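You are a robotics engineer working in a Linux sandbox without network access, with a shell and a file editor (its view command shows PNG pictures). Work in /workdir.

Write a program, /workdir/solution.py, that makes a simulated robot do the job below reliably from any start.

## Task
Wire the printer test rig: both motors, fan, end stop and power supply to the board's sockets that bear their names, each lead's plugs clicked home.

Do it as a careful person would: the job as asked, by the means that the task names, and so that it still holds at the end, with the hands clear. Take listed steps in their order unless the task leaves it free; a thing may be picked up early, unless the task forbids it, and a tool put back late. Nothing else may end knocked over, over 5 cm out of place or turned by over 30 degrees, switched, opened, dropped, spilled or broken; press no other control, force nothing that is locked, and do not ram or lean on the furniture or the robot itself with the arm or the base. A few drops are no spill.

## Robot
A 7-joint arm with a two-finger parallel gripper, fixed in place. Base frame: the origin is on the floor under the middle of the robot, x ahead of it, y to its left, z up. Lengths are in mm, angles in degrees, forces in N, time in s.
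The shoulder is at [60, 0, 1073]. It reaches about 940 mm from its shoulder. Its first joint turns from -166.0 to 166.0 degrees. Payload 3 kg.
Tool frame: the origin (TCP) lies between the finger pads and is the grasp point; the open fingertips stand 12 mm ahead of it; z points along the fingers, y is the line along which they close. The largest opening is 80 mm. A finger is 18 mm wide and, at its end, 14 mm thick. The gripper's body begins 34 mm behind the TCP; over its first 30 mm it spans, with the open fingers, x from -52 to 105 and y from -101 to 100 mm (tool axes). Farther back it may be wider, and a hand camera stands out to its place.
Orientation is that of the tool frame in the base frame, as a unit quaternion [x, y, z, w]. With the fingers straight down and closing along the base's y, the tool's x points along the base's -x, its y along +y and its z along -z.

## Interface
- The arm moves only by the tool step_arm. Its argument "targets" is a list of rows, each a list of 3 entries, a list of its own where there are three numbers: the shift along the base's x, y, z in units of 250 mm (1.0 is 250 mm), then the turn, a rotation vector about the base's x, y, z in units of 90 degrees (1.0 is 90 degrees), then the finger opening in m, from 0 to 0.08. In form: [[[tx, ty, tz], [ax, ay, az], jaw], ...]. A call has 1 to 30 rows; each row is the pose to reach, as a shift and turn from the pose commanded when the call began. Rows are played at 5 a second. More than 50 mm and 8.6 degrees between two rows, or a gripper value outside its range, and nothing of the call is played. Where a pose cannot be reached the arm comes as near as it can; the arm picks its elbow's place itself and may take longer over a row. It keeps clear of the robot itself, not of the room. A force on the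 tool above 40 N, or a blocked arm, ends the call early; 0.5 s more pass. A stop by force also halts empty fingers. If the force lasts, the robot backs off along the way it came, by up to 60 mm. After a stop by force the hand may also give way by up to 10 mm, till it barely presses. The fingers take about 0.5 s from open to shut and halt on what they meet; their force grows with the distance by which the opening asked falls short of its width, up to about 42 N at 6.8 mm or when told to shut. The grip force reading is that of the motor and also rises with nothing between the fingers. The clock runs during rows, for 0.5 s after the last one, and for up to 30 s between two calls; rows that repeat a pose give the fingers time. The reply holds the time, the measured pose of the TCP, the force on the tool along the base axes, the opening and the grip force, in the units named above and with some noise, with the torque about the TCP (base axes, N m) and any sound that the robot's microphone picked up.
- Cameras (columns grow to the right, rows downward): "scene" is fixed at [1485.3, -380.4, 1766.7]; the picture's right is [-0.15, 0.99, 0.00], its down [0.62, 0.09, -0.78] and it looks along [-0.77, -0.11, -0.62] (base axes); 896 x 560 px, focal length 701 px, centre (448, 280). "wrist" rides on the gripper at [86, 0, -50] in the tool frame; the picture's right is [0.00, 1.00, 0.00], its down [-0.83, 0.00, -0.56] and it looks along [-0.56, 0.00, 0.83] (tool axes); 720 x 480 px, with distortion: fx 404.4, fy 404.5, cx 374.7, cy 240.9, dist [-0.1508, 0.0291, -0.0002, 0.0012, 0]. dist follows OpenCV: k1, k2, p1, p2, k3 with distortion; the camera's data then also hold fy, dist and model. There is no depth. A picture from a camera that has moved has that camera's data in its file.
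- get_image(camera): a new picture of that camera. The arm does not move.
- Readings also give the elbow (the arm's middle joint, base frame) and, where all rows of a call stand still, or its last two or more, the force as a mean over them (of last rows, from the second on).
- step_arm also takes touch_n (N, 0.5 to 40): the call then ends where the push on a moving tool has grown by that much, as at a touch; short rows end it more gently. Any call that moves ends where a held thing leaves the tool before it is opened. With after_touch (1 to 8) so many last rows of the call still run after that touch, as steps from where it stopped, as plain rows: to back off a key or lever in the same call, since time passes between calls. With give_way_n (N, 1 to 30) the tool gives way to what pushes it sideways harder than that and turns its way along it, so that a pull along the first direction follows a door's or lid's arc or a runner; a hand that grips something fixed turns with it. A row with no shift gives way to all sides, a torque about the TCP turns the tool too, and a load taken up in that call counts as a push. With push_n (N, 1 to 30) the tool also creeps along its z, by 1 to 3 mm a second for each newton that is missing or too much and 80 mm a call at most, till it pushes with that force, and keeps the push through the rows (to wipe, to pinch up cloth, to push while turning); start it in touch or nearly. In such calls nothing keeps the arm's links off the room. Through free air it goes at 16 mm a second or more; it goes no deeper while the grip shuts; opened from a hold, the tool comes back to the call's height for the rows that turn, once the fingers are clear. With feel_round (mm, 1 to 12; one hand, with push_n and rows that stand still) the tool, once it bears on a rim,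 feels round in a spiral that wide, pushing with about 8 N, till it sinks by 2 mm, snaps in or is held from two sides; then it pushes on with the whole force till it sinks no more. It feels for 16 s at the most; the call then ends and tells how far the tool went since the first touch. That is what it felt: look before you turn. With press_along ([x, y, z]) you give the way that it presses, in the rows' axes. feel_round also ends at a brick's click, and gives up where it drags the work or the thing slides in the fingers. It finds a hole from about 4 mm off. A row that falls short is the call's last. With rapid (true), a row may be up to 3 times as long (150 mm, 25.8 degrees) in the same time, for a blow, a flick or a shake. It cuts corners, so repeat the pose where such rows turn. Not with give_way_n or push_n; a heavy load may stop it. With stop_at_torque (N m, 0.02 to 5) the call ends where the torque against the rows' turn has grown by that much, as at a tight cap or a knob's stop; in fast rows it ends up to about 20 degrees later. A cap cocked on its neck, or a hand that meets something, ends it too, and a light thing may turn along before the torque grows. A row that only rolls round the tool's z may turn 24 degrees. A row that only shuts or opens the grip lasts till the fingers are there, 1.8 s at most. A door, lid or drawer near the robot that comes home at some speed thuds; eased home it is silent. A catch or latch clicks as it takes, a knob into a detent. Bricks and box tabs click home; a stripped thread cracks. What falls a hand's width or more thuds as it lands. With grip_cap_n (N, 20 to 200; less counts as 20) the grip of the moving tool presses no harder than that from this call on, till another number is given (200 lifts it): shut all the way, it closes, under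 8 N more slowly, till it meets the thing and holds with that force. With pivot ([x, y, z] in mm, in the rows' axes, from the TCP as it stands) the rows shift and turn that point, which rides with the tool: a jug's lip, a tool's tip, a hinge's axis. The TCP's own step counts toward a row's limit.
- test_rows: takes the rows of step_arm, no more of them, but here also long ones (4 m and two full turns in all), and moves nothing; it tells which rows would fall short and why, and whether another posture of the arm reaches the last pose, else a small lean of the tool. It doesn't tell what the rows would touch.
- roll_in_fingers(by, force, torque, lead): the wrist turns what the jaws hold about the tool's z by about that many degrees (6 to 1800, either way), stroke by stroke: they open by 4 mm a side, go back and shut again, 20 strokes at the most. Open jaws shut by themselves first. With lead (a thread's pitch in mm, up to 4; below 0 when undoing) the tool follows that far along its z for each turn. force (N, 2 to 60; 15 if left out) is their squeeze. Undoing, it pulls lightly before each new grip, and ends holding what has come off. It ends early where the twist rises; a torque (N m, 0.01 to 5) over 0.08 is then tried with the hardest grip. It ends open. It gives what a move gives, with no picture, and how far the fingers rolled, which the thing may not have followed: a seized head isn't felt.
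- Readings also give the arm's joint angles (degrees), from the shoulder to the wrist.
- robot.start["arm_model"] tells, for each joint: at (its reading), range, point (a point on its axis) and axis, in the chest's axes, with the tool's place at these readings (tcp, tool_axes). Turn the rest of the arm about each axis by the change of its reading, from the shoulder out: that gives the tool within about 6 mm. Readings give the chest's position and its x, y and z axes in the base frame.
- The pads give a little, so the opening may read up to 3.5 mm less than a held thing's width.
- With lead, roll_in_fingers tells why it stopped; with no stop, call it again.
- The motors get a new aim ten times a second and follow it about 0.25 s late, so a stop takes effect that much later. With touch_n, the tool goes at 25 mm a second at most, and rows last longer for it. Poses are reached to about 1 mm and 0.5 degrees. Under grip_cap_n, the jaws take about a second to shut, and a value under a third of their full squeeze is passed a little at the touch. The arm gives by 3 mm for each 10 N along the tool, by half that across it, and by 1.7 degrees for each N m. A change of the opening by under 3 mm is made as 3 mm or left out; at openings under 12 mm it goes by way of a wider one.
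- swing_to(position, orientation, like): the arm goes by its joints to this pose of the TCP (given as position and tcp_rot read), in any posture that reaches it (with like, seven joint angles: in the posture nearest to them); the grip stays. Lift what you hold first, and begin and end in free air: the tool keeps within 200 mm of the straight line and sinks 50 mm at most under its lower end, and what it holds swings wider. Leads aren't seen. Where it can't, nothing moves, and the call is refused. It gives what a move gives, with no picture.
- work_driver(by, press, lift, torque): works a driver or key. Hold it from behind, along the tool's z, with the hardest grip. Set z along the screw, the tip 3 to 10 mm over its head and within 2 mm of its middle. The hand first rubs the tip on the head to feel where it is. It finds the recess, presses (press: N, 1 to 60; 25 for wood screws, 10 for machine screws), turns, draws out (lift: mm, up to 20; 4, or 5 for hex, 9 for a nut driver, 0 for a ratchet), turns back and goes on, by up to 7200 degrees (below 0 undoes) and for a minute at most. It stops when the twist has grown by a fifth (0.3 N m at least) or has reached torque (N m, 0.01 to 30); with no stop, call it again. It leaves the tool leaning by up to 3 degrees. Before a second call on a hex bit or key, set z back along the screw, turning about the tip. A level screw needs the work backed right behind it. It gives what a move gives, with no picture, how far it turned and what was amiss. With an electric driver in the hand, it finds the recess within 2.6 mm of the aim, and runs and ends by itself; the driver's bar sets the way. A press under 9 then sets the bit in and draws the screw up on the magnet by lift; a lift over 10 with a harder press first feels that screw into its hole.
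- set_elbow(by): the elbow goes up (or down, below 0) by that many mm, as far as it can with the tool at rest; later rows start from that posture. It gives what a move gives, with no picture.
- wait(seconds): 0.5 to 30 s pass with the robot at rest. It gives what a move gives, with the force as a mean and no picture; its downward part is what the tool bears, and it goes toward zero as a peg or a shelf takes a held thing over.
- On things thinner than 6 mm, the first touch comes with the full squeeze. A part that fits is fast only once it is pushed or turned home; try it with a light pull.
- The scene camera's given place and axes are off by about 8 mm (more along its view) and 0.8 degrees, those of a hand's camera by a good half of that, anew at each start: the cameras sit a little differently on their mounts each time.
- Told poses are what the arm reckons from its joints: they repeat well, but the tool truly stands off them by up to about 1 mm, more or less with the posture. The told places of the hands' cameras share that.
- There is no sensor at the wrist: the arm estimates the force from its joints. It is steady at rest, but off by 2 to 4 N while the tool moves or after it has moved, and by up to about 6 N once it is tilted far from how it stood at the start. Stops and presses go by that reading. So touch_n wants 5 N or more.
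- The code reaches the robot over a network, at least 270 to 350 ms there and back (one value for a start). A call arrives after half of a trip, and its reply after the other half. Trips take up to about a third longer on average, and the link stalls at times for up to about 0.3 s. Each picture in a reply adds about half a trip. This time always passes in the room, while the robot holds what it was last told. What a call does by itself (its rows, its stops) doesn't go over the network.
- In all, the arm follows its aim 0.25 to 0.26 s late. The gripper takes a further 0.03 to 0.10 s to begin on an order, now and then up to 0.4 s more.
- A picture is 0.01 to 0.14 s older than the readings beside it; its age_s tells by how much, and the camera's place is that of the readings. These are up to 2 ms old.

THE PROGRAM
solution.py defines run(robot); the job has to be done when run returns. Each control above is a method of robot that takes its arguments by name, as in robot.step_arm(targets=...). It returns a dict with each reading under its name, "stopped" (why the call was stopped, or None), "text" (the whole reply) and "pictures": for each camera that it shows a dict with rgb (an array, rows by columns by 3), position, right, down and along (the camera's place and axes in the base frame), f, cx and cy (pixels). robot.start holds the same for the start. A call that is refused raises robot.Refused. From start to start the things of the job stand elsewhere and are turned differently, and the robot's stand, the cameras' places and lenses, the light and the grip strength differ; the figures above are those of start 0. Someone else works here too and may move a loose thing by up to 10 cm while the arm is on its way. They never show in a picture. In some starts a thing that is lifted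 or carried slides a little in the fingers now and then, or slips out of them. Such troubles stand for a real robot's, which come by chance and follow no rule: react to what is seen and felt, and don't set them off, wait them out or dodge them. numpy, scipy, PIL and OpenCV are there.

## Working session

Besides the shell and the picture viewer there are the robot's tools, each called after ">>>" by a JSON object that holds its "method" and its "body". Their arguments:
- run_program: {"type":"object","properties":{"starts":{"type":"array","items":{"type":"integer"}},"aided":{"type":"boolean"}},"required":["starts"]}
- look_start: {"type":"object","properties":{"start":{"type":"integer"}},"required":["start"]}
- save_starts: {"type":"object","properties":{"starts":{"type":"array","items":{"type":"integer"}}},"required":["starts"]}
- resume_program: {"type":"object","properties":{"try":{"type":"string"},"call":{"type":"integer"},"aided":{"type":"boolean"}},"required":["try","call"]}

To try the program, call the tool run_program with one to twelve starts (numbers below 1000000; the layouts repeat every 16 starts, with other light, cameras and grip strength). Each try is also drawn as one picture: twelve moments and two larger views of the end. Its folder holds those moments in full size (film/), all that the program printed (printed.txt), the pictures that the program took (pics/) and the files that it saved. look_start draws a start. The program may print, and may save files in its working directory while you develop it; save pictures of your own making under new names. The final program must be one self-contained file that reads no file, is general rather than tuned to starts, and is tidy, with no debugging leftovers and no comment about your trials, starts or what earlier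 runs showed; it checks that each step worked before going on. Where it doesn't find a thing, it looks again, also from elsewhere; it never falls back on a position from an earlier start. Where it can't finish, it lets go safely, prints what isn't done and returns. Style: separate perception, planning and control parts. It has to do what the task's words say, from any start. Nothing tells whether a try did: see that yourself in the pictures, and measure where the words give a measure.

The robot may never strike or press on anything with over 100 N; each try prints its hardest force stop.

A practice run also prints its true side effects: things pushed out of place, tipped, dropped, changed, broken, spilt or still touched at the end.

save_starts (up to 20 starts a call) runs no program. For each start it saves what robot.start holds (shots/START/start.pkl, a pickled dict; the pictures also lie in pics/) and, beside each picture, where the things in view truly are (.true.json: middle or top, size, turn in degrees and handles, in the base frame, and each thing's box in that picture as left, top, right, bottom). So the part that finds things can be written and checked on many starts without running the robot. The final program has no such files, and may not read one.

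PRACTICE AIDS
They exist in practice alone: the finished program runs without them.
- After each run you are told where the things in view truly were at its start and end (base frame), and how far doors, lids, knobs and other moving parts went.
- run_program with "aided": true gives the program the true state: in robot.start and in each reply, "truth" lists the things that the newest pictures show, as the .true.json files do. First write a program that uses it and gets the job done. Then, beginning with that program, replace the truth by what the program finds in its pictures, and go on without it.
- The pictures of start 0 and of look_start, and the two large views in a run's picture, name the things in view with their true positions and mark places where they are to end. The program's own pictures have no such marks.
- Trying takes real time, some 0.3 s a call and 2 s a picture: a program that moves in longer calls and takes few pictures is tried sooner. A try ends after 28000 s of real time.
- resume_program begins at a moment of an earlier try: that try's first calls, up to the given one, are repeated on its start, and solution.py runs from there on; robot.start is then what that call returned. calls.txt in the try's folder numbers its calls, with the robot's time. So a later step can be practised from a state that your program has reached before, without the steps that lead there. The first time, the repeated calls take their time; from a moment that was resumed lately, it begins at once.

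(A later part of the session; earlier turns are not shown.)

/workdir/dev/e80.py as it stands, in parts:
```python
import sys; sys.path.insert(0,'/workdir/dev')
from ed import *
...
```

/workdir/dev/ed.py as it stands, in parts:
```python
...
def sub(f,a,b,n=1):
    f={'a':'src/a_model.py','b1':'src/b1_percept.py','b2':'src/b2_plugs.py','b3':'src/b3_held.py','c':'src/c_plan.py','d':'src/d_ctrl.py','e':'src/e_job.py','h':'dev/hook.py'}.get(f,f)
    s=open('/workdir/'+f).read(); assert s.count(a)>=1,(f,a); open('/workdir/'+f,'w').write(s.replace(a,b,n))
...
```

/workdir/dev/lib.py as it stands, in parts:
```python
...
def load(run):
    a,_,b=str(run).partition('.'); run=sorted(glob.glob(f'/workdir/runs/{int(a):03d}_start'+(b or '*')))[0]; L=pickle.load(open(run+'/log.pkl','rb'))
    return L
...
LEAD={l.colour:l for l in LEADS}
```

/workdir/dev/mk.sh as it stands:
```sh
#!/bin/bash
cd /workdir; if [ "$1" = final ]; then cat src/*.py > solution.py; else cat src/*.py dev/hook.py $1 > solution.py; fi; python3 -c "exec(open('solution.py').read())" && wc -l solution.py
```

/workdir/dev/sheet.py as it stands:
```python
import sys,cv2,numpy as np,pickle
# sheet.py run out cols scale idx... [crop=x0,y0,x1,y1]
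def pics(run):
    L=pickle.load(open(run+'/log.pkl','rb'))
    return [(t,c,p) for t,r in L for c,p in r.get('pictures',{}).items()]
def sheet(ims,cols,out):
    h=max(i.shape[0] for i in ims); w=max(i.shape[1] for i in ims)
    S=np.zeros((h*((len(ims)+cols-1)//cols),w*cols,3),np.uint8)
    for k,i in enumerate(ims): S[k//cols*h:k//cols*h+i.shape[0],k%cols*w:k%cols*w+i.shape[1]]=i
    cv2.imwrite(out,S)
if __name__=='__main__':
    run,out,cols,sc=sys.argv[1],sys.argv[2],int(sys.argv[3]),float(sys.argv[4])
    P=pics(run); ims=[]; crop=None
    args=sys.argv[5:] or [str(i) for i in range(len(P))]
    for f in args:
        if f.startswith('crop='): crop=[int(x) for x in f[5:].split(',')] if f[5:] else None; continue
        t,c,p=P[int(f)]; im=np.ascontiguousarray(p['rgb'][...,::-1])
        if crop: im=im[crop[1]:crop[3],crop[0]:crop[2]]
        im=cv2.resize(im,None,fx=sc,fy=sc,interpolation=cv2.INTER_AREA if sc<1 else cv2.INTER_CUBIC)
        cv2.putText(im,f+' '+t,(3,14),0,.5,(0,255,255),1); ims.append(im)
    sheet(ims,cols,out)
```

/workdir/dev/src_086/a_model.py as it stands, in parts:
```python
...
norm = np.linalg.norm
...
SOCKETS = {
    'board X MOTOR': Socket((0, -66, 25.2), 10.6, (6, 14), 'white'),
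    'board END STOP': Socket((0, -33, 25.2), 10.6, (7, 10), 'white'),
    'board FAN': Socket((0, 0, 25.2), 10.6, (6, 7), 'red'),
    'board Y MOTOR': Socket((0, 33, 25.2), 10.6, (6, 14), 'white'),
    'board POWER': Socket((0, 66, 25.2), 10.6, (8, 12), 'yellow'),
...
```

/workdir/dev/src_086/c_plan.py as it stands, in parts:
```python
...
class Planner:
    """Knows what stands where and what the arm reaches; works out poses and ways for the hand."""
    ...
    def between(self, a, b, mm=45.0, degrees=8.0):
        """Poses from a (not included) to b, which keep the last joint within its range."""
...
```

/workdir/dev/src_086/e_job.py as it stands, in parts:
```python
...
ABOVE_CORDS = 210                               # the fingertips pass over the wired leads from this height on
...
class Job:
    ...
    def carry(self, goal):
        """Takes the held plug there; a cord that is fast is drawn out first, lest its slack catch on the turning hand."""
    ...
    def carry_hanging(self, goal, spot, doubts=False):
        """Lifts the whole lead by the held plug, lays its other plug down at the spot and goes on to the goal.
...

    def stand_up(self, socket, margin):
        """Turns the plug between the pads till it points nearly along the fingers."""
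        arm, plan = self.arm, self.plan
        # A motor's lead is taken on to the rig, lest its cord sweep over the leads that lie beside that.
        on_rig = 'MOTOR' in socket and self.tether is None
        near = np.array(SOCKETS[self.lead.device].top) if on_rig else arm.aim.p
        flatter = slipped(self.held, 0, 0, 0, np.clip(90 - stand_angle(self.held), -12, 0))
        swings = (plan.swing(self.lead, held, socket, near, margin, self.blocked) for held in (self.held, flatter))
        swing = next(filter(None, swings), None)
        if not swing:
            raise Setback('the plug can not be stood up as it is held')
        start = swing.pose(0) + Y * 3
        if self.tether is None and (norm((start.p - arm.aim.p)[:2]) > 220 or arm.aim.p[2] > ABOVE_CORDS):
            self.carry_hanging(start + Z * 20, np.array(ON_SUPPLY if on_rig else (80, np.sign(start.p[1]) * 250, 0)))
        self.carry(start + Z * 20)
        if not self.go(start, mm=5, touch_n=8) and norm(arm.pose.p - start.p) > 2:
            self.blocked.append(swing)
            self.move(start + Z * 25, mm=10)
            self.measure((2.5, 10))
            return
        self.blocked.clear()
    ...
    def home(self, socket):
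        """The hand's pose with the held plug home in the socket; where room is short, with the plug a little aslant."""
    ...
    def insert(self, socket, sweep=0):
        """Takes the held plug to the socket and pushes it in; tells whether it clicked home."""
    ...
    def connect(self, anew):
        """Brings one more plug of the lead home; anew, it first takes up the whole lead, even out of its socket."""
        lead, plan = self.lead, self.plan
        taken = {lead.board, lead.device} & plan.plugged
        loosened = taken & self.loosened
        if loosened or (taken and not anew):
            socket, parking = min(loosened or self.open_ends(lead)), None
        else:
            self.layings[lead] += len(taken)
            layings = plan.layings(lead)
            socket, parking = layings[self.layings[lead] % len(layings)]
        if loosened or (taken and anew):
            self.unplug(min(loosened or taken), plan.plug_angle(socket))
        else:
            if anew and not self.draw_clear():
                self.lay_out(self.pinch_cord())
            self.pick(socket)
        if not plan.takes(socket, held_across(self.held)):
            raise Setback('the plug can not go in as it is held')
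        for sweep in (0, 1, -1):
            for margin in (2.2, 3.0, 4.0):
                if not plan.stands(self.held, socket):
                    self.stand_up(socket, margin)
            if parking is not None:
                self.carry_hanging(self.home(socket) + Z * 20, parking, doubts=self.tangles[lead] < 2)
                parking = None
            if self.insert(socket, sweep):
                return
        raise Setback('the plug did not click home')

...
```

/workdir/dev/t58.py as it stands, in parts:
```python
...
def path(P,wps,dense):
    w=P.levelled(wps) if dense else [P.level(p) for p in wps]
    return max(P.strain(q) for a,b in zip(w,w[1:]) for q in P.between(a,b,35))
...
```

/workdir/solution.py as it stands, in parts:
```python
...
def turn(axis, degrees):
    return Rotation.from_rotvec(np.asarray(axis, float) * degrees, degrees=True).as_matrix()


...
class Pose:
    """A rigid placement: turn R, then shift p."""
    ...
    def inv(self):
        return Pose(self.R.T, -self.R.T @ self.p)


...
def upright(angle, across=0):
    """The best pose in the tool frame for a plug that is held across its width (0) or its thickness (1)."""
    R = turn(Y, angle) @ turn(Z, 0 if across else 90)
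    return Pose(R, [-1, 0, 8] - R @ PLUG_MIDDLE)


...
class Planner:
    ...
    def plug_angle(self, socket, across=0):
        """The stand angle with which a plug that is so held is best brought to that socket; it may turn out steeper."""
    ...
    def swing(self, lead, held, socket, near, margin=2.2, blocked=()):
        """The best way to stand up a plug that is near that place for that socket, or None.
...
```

```bash
cd /workdir; cat > /tmp/e3.py <<'EOF'
import sys; sys.path.insert(0,'/workdir/dev')
from ed import *
sub('e','''        # A motor's lead is taken on to the rig, lest its cord sweep over the leads that lie beside that.
        on_rig = 'MOTOR' in socket and self.tether is None
        near = np.array(SOCKETS[self.lead.device].top) if on_rig else arm.aim.p
''','''        # A motor's lead is taken on to the rig, lest its cord sweep over the leads that lie beside that.
        on_rig = 'MOTOR' in socket and self.tether is None
        # From its socket, a loose lead goes back over the wired cords to the side where its other plug waits.
        back = self.tether is None and self.is_over(socket)
        near = np.array(SOCKETS[self.lead.device].top) if on_rig else self.places[self.lead] + Y * 20 * np.sign(self.places[self.lead][1]) if back else arm.aim.p
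''')
between('e',"        near = np.array(SOCKETS[self.lead.device].top) if on_rig","        flatter =",'''        near = np.array(SOCKETS[self.lead.device].top) if on_rig else self.places[self.lead] if back else arm.aim.p
''')
sub('e',"if self.tether is None and (norm((start.p - arm.aim.p)[:2]) > 220 or arm.aim.p[2] > ABOVE_CORDS):","if self.tether is None and (norm((start.p - arm.aim.p)[:2]) > (50 if back else 220) or arm.aim.p[2] > ABOVE_CORDS):")
sub('e','''    def stand_up(self, socket, margin):''','''    def is_over(self, socket):
        return norm((self.arm.aim.p - SOCKETS[socket].top)[:2]) < 40

    def stand_up(self, socket, margin):''')
sub('e','''            if parking is not None:
                self.carry_hanging(self.home(socket) + Z * 20, parking, doubts=self.tangles[lead] < 2)
                parking = None
''','''            if parking is not None and not (sweep and self.is_over(socket)):
                self.carry_hanging(self.home(socket) + Z * 20, parking, doubts=self.tangles[lead] < 2)
''')
EOF
python3 /tmp/e3.py; awk 'length>128' src/*.py; grep -n "def swing" -A36 src/c_plan.py | cut -c1-135; grep -n "^WALLS" -A10 src/*.py | cut -c1-150
cat > /tmp/force.py <<'EOF'
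_ins=Job.insert; _st=Planner.stands
def _ins2(j,socket,sweep=0):
    if j.tether is None and not sweep and j.lead.colour not in G.setdefault('forced',set()):
        G['forced'].add(j.lead.colour); j.carry(j.home(socket)+Z*20); G['once']=True; print('   FORCED',j.lead.colour); return False
    return _ins(j,socket,sweep)
def _st2(p,*a):
    if G.pop('once',False): return False
    return _st(p,*a)
Job.insert=_ins2; Planner.stands=_st2
DOTS=0
_pr=print; _out=open('log.txt','w')
def print(*a,**k):
    if 'file' in k: _pr(*a,**k)
    else: _pr(*a,file=_out,flush=True)
EOF
dev/mk.sh /tmp/force.py
```

```text
377:    def swing(self, lead, held, socket, near, margin=2.2, blocked=()):
378-        """The best way to stand up a plug that is near that place for that socket, or None.
379-
380-        The fingertips are to pass over the wall by the margin; swings like the blocked ones come last.
381-        """
382-        hand, goal, tether = hand_points(16), self.plug_angle(socket, held_across(held)), self.tether(lead)
383-        found = []
384-        for wall, lean in itertools.product(self.walls(), (48, 42, 36, 31)):
385-            slant = stand_angle(held) - lean
386-            if slant > 64 or (lean == 48 and slant < 48):
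387-                continue
388-            swing = Swing(lead, held, goal, wall, lean, margin)
389-            start = swing.pose(0) + Y * 3
390-            poses = [start + Z * 15, swing.pose(swing.last)] + [swing.pose(k) for k in range(0, swing.last, 3)]
391-            wound = abs(winding(poses[1], tether))
392-            if tether is not None and norm((start.p - tether)[:2]) + wound / 4 > CORD_LENGTH - 55:
393-                continue
394-            strain = max(self.strain(pose) for pose in poses)
395-            poses += [swing.pose(k, 3) + Z * 1.5 for k in range(0, swing.last, 3)]
396-            swept = [(start @ held)(skin(PLUG_BODY, 5))] + [pose(hand) for pose in poses]
397-            if strain > 1 or min(map(self.clearance, swept)) < 0.7:
398-                continue
399-            detour = norm((wall.point - near)[:2]) + (0 if tether is None else norm((wall.point - SOCKETS[socket].top)[:2]))
400-            cost = detour / 70 + max(0, slant - 45) / 5 + 6 - swing.depth + 3 * max(0, strain) + max(0, wound - 150) / 10
401-            cost += sum(4 + 4 * (lean >= other.lean) for other in blocked if norm(other.wall.point - wall.point) < 1)
402-            found.append((cost, swing))
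403-        return min(found, key=lambda f: f[0])[1] if found else None
404-
405-    def layings(self, lead):
406-        """The sockets that may take the lead's first plug, each with a place for the second one to wait; on the left first."""
407-        found, plugged = [], self.plugged
408-        for first, second in ((lead.board, lead.device), (lead.device, lead.board)):
409-            self.plugged = plugged - {second} | {first}
410-            if self.swing(lead, upright(85) + [4, 0, -1.5], second, SOCKETS[first].top):
411-                found.append(first)
412-        self.plugged = plugged
413-        layings = [(first, np.array(spot, float)) for first in found or (lead.board, lead.device) for spot in PARKING[first]]
2254 solution.py
```

>>> {"method": "run_program", "body": {"starts": [1024,512,444,462], "aided": true}}

```text
start 1024: the program ran to its end; ended at 1701 s after 901 calls; force stops 0; side effects: none; picture: runs/087_start1024/film.png
truly, at the start (base frame, mm): green motor lead middle [735.0, -179.0, 884.0]; green plug middle [744.0, -102.0, 885.0], turned -169.0 degrees; green plug middle [697.0, -113.0, 885.0], turned -169.0 degrees; red fan lead middle [728.0, -249.0, 883.0]; red plug middle [679.0, -190.0, 886.0], turned -121.0 degrees; red plug middle [655.0, -231.0, 885.0], turned -124.0 degrees; yellow power lead middle [422.0, -678.0, 883.0]; yellow plug middle [401.0, -604.0, 885.0], turned -146.0 degrees; yellow plug middle [361.0, -631.0, 885.0], turned -146.0 degrees; white switch lead middle [317.0, -638.0, 883.0]; white plug middle [259.0, -582.0, 885.0], turned -106.0 degrees; white plug middle [246.0, -628.0, 885.0], turned -106.0 degrees; blue motor lead middle [208.0, -751.0, 883.0]; blue plug middle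 [192.0, -676.0, 885.0], turned -150.0 degrees; blue plug middle [151.0, -700.0, 885.0], turned -150.0 degrees
truly, at the end (base frame, mm): green motor lead middle [543.0, -413.0, 952.0]; green plug middle [524.0, -343.0, 915.0], turned -135.0 degrees; green plug middle [532.0, -452.0, 950.0], turned 46.0 degrees; red fan lead middle [482.0, -435.0, 948.0]; red plug middle [472.0, -484.0, 914.0], turned -135.0 degrees; red plug middle [502.0, -366.0, 915.0], turned -136.0 degrees; yellow power lead middle [561.0, -305.0, 973.0]; yellow plug middle [548.0, -320.0, 915.0], turned -135.0 degrees; yellow plug middle [607.0, -285.0, 940.0], turned 45.0 degrees; white switch lead middle [462.0, -459.0, 945.0]; white plug middle [478.0, -390.0, 915.0], turned -135.0 degrees; white plug middle [409.0, -456.0, 914.0], turned -135.0 degrees; blue motor lead middle [544.0, -404.0, 955.0]; blue plug middle [455.0, -414.0, 915.0], turned -135.0 degrees; blue plug middle [589.0, -395.0, 950.0], turned -135.0 degrees; frame corner screw middle [560.0, -600.0, 902.0], turned to 0.0 degrees (shut 0.0, open 1440.0)
truly, parts that move: frame corner screw turns from 0 (shut) to 1440 (open) degrees: 0 at the start, 0 to 0 on the way, 0 at the end

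start 512: the program ran to its end; ended at 1813 s after 930 calls; force stops 0; side effects: none; picture: runs/087_start512/film.png
truly, at the start (base frame, mm): green motor lead middle [735.0, -179.0, 884.0]; green plug middle [744.0, -102.0, 885.0], turned -169.0 degrees; green plug middle [697.0, -113.0, 885.0], turned -169.0 degrees; red fan lead middle [728.0, -249.0, 883.0]; red plug middle [679.0, -190.0, 886.0], turned -121.0 degrees; red plug middle [655.0, -231.0, 885.0], turned -124.0 degrees; yellow power lead middle [422.0, -678.0, 883.0]; yellow plug middle [401.0, -604.0, 885.0], turned -146.0 degrees; yellow plug middle [361.0, -631.0, 885.0], turned -146.0 degrees; white switch lead middle [316.0, -638.0, 883.0]; white plug middle [259.0, -582.0, 885.0], turned -106.0 degrees; white plug middle [246.0, -628.0, 885.0], turned -106.0 degrees; blue motor lead middle [208.0, -751.0, 883.0]; blue plug middle [192.0, -676.0, 885.0], turned -150.0 degrees; blue plug middle [151.0, -700.0, 885.0], turned -150.0 degrees
truly, at the end (base frame, mm): green motor lead middle [548.0, -409.0, 952.0]; green plug middle [524.0, -343.0, 915.0], turned -136.0 degrees; green plug middle [533.0, -452.0, 950.0], turned 46.0 degrees; red fan lead middle [473.0, -405.0, 924.0]; red plug middle [501.0, -366.0, 915.0], turned 45.0 degrees; red plug middle [472.0, -484.0, 914.0], turned 43.0 degrees; yellow power lead middle [565.0, -302.0, 975.0]; yellow plug middle [547.0, -320.0, 915.0], turned -135.0 degrees; yellow plug middle [609.0, -287.0, 940.0], turned 45.0 degrees; white switch lead middle [461.0, -457.0, 949.0]; white plug middle [477.0, -389.0, 915.0], turned -135.0 degrees; white plug middle [409.0, -456.0, 914.0], turned -135.0 degrees; blue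 motor lead middle [527.0, -414.0, 938.0]; blue plug middle [589.0, -396.0, 950.0], turned 46.0 degrees; blue plug middle [454.0, -413.0, 915.0], turned 45.0 degrees; frame corner screw middle [560.0, -600.0, 902.0], turned to 0.0 degrees (shut 0.0, open 1440.0)
truly, parts that move: frame corner screw turns from 0 (shut) to 1440 (open) degrees: 0 at the start, 0 to 0 on the way, 0 at the end; spares case latch slides from 0 (shut) to 26 (open) mm: 0 at the start, 0 to 0 on the way, 0 at the end

start 444: the program ran to its end; ended at 1674 s after 852 calls; force stops 0; side effects: none; picture: runs/087_start444/film.png
truly, at the start (base frame, mm): green motor lead middle [592.0, 453.0, 883.0]; green plug middle [517.0, 468.0, 885.0], turned -84.0 degrees; green plug middle [522.0, 421.0, 885.0], turned -84.0 degrees; red fan lead middle [669.0, 309.0, 883.0]; red plug middle [616.0, 364.0, 885.0], turned -118.0 degrees; red plug middle [594.0, 321.0, 885.0], turned -118.0 degrees; yellow power lead middle [608.0, -143.0, 883.0]; yellow plug middle [540.0, -106.0, 885.0], turned -101.0 degrees; yellow plug middle [531.0, -153.0, 885.0], turned -101.0 degrees; white switch lead middle [748.0, -223.0, 883.0]; white plug middle [672.0, -210.0, 885.0], turned -82.0 degrees; white plug middle [679.0, -257.0, 885.0], turned -82.0 degrees; blue motor lead middle [750.0, -308.0, 883.0]; blue plug middle [674.0, -300.0, 885.0], turned -78.0 degrees; blue plug middle [684.0, -347.0, 885.0], turned -78.0 degrees; glass wash jar middle [790.0, 120.0, 925.0], turned -90.0 degrees
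truly, at the end (base frame, mm): green motor lead middle [630.0, 94.0, 944.0]; green plug middle [646.0, 57.0, 949.0], turned -90.0 degrees; green plug middle [563.0, 128.0, 915.0], turned -90.0 degrees; red fan lead middle [602.0, 61.0, 948.0]; red plug middle [564.0, 95.0, 915.0], turned 89.0 degrees; red plug middle [626.0, -9.0, 914.0], turned -91.0 degrees; yellow power lead middle [565.0, 183.0, 976.0]; yellow plug middle [563.0, 161.0, 915.0], turned -90.0 degrees; yellow plug middle [584.0, 228.0, 940.0], turned 90.0 degrees; white switch lead middle [586.0, 25.0, 932.0]; white plug middle [564.0, 62.0, 915.0], turned -90.0 degrees; white plug middle [562.0, -31.0, 914.0], turned 90.0 degrees; blue motor lead middle [624.0, 94.0, 947.0]; blue plug middle [563.0, 29.0, 915.0], turned -90.0 degrees; blue plug middle [647.0, 137.0, 950.0], turned -90.0 degrees; frame corner screw middle [770.0, -28.0, 902.0], turned to 0.0 degrees (shut 0.0, open 1440.0)
truly, parts that move: frame corner screw turns from 0 (shut) to 1440 (open) degrees: 0 at the start, 0 to 0 on the way, 0 at the end

start 462: the program ran to its end; ended at 1872 s after 969 calls; force stops 0; side effects: none; picture: runs/087_start462/film.png
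truly, at the start (base frame, mm): green motor lead middle [780.0, 417.0, 883.0]; green plug middle [710.0, 448.0, 885.0], turned -96.0 degrees; green plug middle [705.0, 400.0, 885.0], turned -96.0 degrees; red fan lead middle [815.0, 330.0, 883.0]; red plug middle [743.0, 357.0, 885.0], turned -92.0 degrees; red plug middle [742.0, 309.0, 885.0], turned -92.0 degrees; yellow power lead middle [750.0, -186.0, 883.0]; yellow plug middle [680.0, -153.0, 885.0], turned -97.0 degrees; yellow plug middle [674.0, -201.0, 885.0], turned -97.0 degrees; white switch lead middle [885.0, -230.0, 883.0]; white plug middle [814.0, -205.0, 885.0], turned -90.0 degrees; white plug middle [810.0, -252.0, 885.0], turned -92.0 degrees; blue motor lead middle [770.0, -316.0, 883.0]; blue plug middle [697.0, -339.0, 885.0], turned -54.0 degrees; blue plug middle [725.0, -378.0, 885.0], turned -54.0 degrees
truly, at the end (base frame, mm): green motor lead middle [753.0, 92.0, 933.0]; green plug middle [714.0, 128.0, 915.0], turned 90.0 degrees; green plug middle [796.0, 57.0, 950.0], turned 90.0 degrees; red fan lead middle [770.0, 59.0, 968.0]; red plug middle [775.0, -9.0, 914.0], turned 90.0 degrees; red plug middle [713.0, 96.0, 915.0], turned -92.0 degrees; yellow power lead middle [725.0, 226.0, 945.0]; yellow plug middle [713.0, 161.0, 915.0], turned -90.0 degrees; yellow plug middle [731.0, 228.0, 940.0], turned -90.0 degrees; white switch lead middle [741.0, 10.0, 945.0]; white plug middle [714.0, 62.0, 915.0], turned -90.0 degrees; white plug middle [712.0, -33.0, 914.0], turned -91.0 degrees; blue motor lead middle [768.0, 70.0, 954.0]; blue plug middle [796.0, 137.0, 950.0], turned -91.0 degrees; blue plug middle [713.0, 28.0, 915.0], turned 90.0 degrees; frame corner screw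 middle [920.0, -28.0, 902.0], turned to 0.0 degrees (shut 0.0, open 1440.0)
truly, parts that move: frame corner screw turns from 0 (shut) to 1440 (open) degrees: 0 at the start, 0 to 0 on the way, 0 at the end
```

```bash
cd /workdir; cp dev/final_086.py solution.py; for d in runs/087_start*; do echo "== $d"; grep -E -A3 "FORCED" $d/log.txt | grep -E "FORCED|wall" | cut -c1-60 | tr '\n' ' '; echo; grep -E "lead: |pop|thud|All ten|Not done|Traceback|Error|cut short" $d/log.txt | cut -c1-120 | head -14; done
```

```text
== runs/087_start1024
   FORCED green    wall ([83.0, -28.0, 60.0], 24, 6.0, 3)    FORCED blue    wall ([0.0, 76.0, 25.0], 28, 6.0, 3)    FORCED red    wall None    wall None    FORCED white    wall ([-1.0, -118.0, 24.0], 23, 6.0, 2)    FORCED yellow    wall ([56.0, 164.0, 41.0], 24, 6.0, 3) 
X motor lead: no plug can be gripped where it lies
     [213] [ 79.7  42.3 102.3] F [ 1.6 -0.4 -0.9] w 15.2 34.7  pop
fan lead: the plug can not be stood up as it is held
fan lead: its other plug does not hang free
fan lead: its other plug does not hang free
fan lead: no plug can be gripped where it lies
     [502] [-3.7  0.5 67.1] F [0.6 1.5 0.5] w 15.2 35.4  pop
All ten plugs have clicked home.
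== runs/087_start444
   FORCED green    wall ([83.0, -28.0, 60.0], 22, 6.0, 3)    FORCED blue    wall ([0.0, 76.0, 25.0], 28, 6.0, 2)    FORCED red    wall None    wall None    FORCED white    wall ([-1.0, -118.0, 24.0], 19, 5.9, 3)    FORCED yellow    wall ([56.0, 164.0, 41.0], 26, 6.0, 3) 
X motor lead: the plug has slid in the fingers
X motor lead: no plug can be gripped where it lies
     [229] [ 79.8  42.1 102.4] F [ 0.5 -1.1 -3.3] w 15.4 28.4  pop
fan lead: the plug can not be stood up as it is held
fan lead: its other plug does not hang free
fan lead: its other plug does not hang free
All ten plugs have clicked home.
== runs/087_start462
   FORCED green    wall None    wall None    FORCED blue    wall ([19.0, 142.0, 50.0], 30, 6.0, 2)    FORCED red    wall None    wall None    FORCED white    wall ([-1.0, -118.0, 24.0], 26, 6.0, 2)    FORCED yellow    wall ([56.0, 164.0, 41.0], 25, 6.0, 1) 
Y motor lead: the plug can not be stood up as it is held
Y motor lead: no plug can be gripped where it lies
     [132] [-4.8 33.2 67.6] F [-0.8  0.1 -0.3] w 15.4 29.3  pop
Y motor lead: its other plug does not hang free
Y motor lead: no plug can be gripped where it lies
     [234] [ 79.5 -38.1 102.4] F [-0.2 -0.3 -0.8] w 15.4 31.9  pop
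     [373] [ 19.  139.1 150.1] F [-0.1  2.2 -1.7] w 15.1 39.5  pop
     [374] [ 37.7 150.7 304.8] F [-0.   0.7  0.6] w 15.1 40.0  thud
Y motor lead: it has come out of board Y MOTOR
     [466] [ 79.7 -37.5 101.9] F [-0.9 -0.2 -0.3] w 15.4 26.1  pop
fan lead: the plug can not be stood up as it is held
All ten plugs have clicked home.
== runs/087_start512
   FORCED green    wall ([83.0, -28.0, 60.0], 24, 6.0, 2)    FORCED blue    wall None    wall None    FORCED red    wall None    wall None    FORCED white    wall ([-1.0, -118.0, 24.0], 25, 6.0, 3)    FORCED yellow    wall ([56.0, 164.0, 41.0], 24, 6.0, 2) 
X motor lead: the plug can not be stood up as it is held
fan lead: the plug can not be stood up as it is held
fan lead: its other plug does not hang free
fan lead: its other plug does not hang free
fan lead: no plug can be gripped where it lies
     [550] [-3.7 -0.8 67. ] F [-0.5  2.2 -1.1] w 15.2 29.3  pop
fan lead: the fingers did not close squarely on the plug
All ten plugs have clicked home.
```

```bash
cd /workdir/dev; cat > t84.py <<'EOF'
from lib import *
for run in ('087.1024','087.444','087.462'):
    e=load(run)[20]; F=Pose(*e['frame']); plan=Planner(F.inv(np.array([60,0,1073.])))
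    plan.plugged={'board Y MOTOR','Y MOTOR','board X MOTOR','X MOTOR'}
    for across in (0,1):
        out=[]
        for ang in (20,30,40,55):
            held=upright(ang)
            if across: held=Pose(held.R@turn(Z,90),held.p)
            s=plan.swing(LEAD['red'],held,'board FAN',np.array([98,146,41.]))
            out.append((ang,s and s.wall.point.round().tolist()))
        print(run,across,round(plan.plug_angle('board FAN',across)),out)
EOF
python3 t84.py; cd ..; dev/mk.sh final; awk 'length>128' solution.py | wc -l; grep -c -i -E "debug|truth|pickle|open\(" solution.py; cp solution.py dev/final_088.py; rm -rf dev/src_088; cp -r src dev/src_088; diff dev/final_086.py solution.py
```

```text
087.1024 0 17 [(20, [56.0, 164.0, 41.0]), (30, [56.0, 164.0, 41.0]), (40, [56.0, 164.0, 41.0]), (55, [56.0, 164.0, 41.0])]
087.1024 1 5 [(20, [56.0, 164.0, 41.0]), (30, [56.0, 164.0, 41.0]), (40, [56.0, 164.0, 41.0]), (55, [56.0, 164.0, 41.0])]
087.444 0 13 [(20, [56.0, 164.0, 41.0]), (30, [56.0, 164.0, 41.0]), (40, [56.0, 164.0, 41.0]), (55, [56.0, 164.0, 41.0])]
087.444 1 5 [(20, [56.0, 164.0, 41.0]), (30, [56.0, 164.0, 41.0]), (40, [56.0, 164.0, 41.0]), (55, [56.0, 164.0, 41.0])]
087.462 0 21 [(20, [56.0, 164.0, 41.0]), (30, [56.0, 164.0, 41.0]), (40, [56.0, 164.0, 41.0]), (55, [56.0, 164.0, 41.0])]
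087.462 1 5 [(20, [56.0, 164.0, 41.0]), (30, [56.0, 164.0, 41.0]), (40, [56.0, 164.0, 41.0]), (55, [56.0, 164.0, 41.0])]
2100 solution.py
0
0
1837a1838,1840
>     def is_over(self, socket):
>         return norm((self.arm.aim.p - SOCKETS[socket].top)[:2]) < 40
> 
1843c1846,1848
<         near = np.array(SOCKETS[self.lead.device].top) if on_rig else arm.aim.p
---
>         # From its socket, a loose lead goes back over the wired cords to the side where its other plug waits.
>         back = self.tether is None and self.is_over(socket)
>         near = np.array(SOCKETS[self.lead.device].top) if on_rig else self.places[self.lead] if back else arm.aim.p
1850c1855
<         if self.tether is None and (norm((start.p - arm.aim.p)[:2]) > 220 or arm.aim.p[2] > ABOVE_CORDS):
---
>         if self.tether is None and (norm((start.p - arm.aim.p)[:2]) > (50 if back else 220) or arm.aim.p[2] > ABOVE_CORDS):
1993c1998
<             if parking is not None:
---
>             if parking is not None and not (sweep and self.is_over(socket)):
1995d1999
<                 parking = None
```

```bash
cd /workdir && cmp solution.py dev/final_088.py && echo same && python3 -m py_compile solution.py && wc -l solution.py
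```

```text
same
2100 solution.py
```

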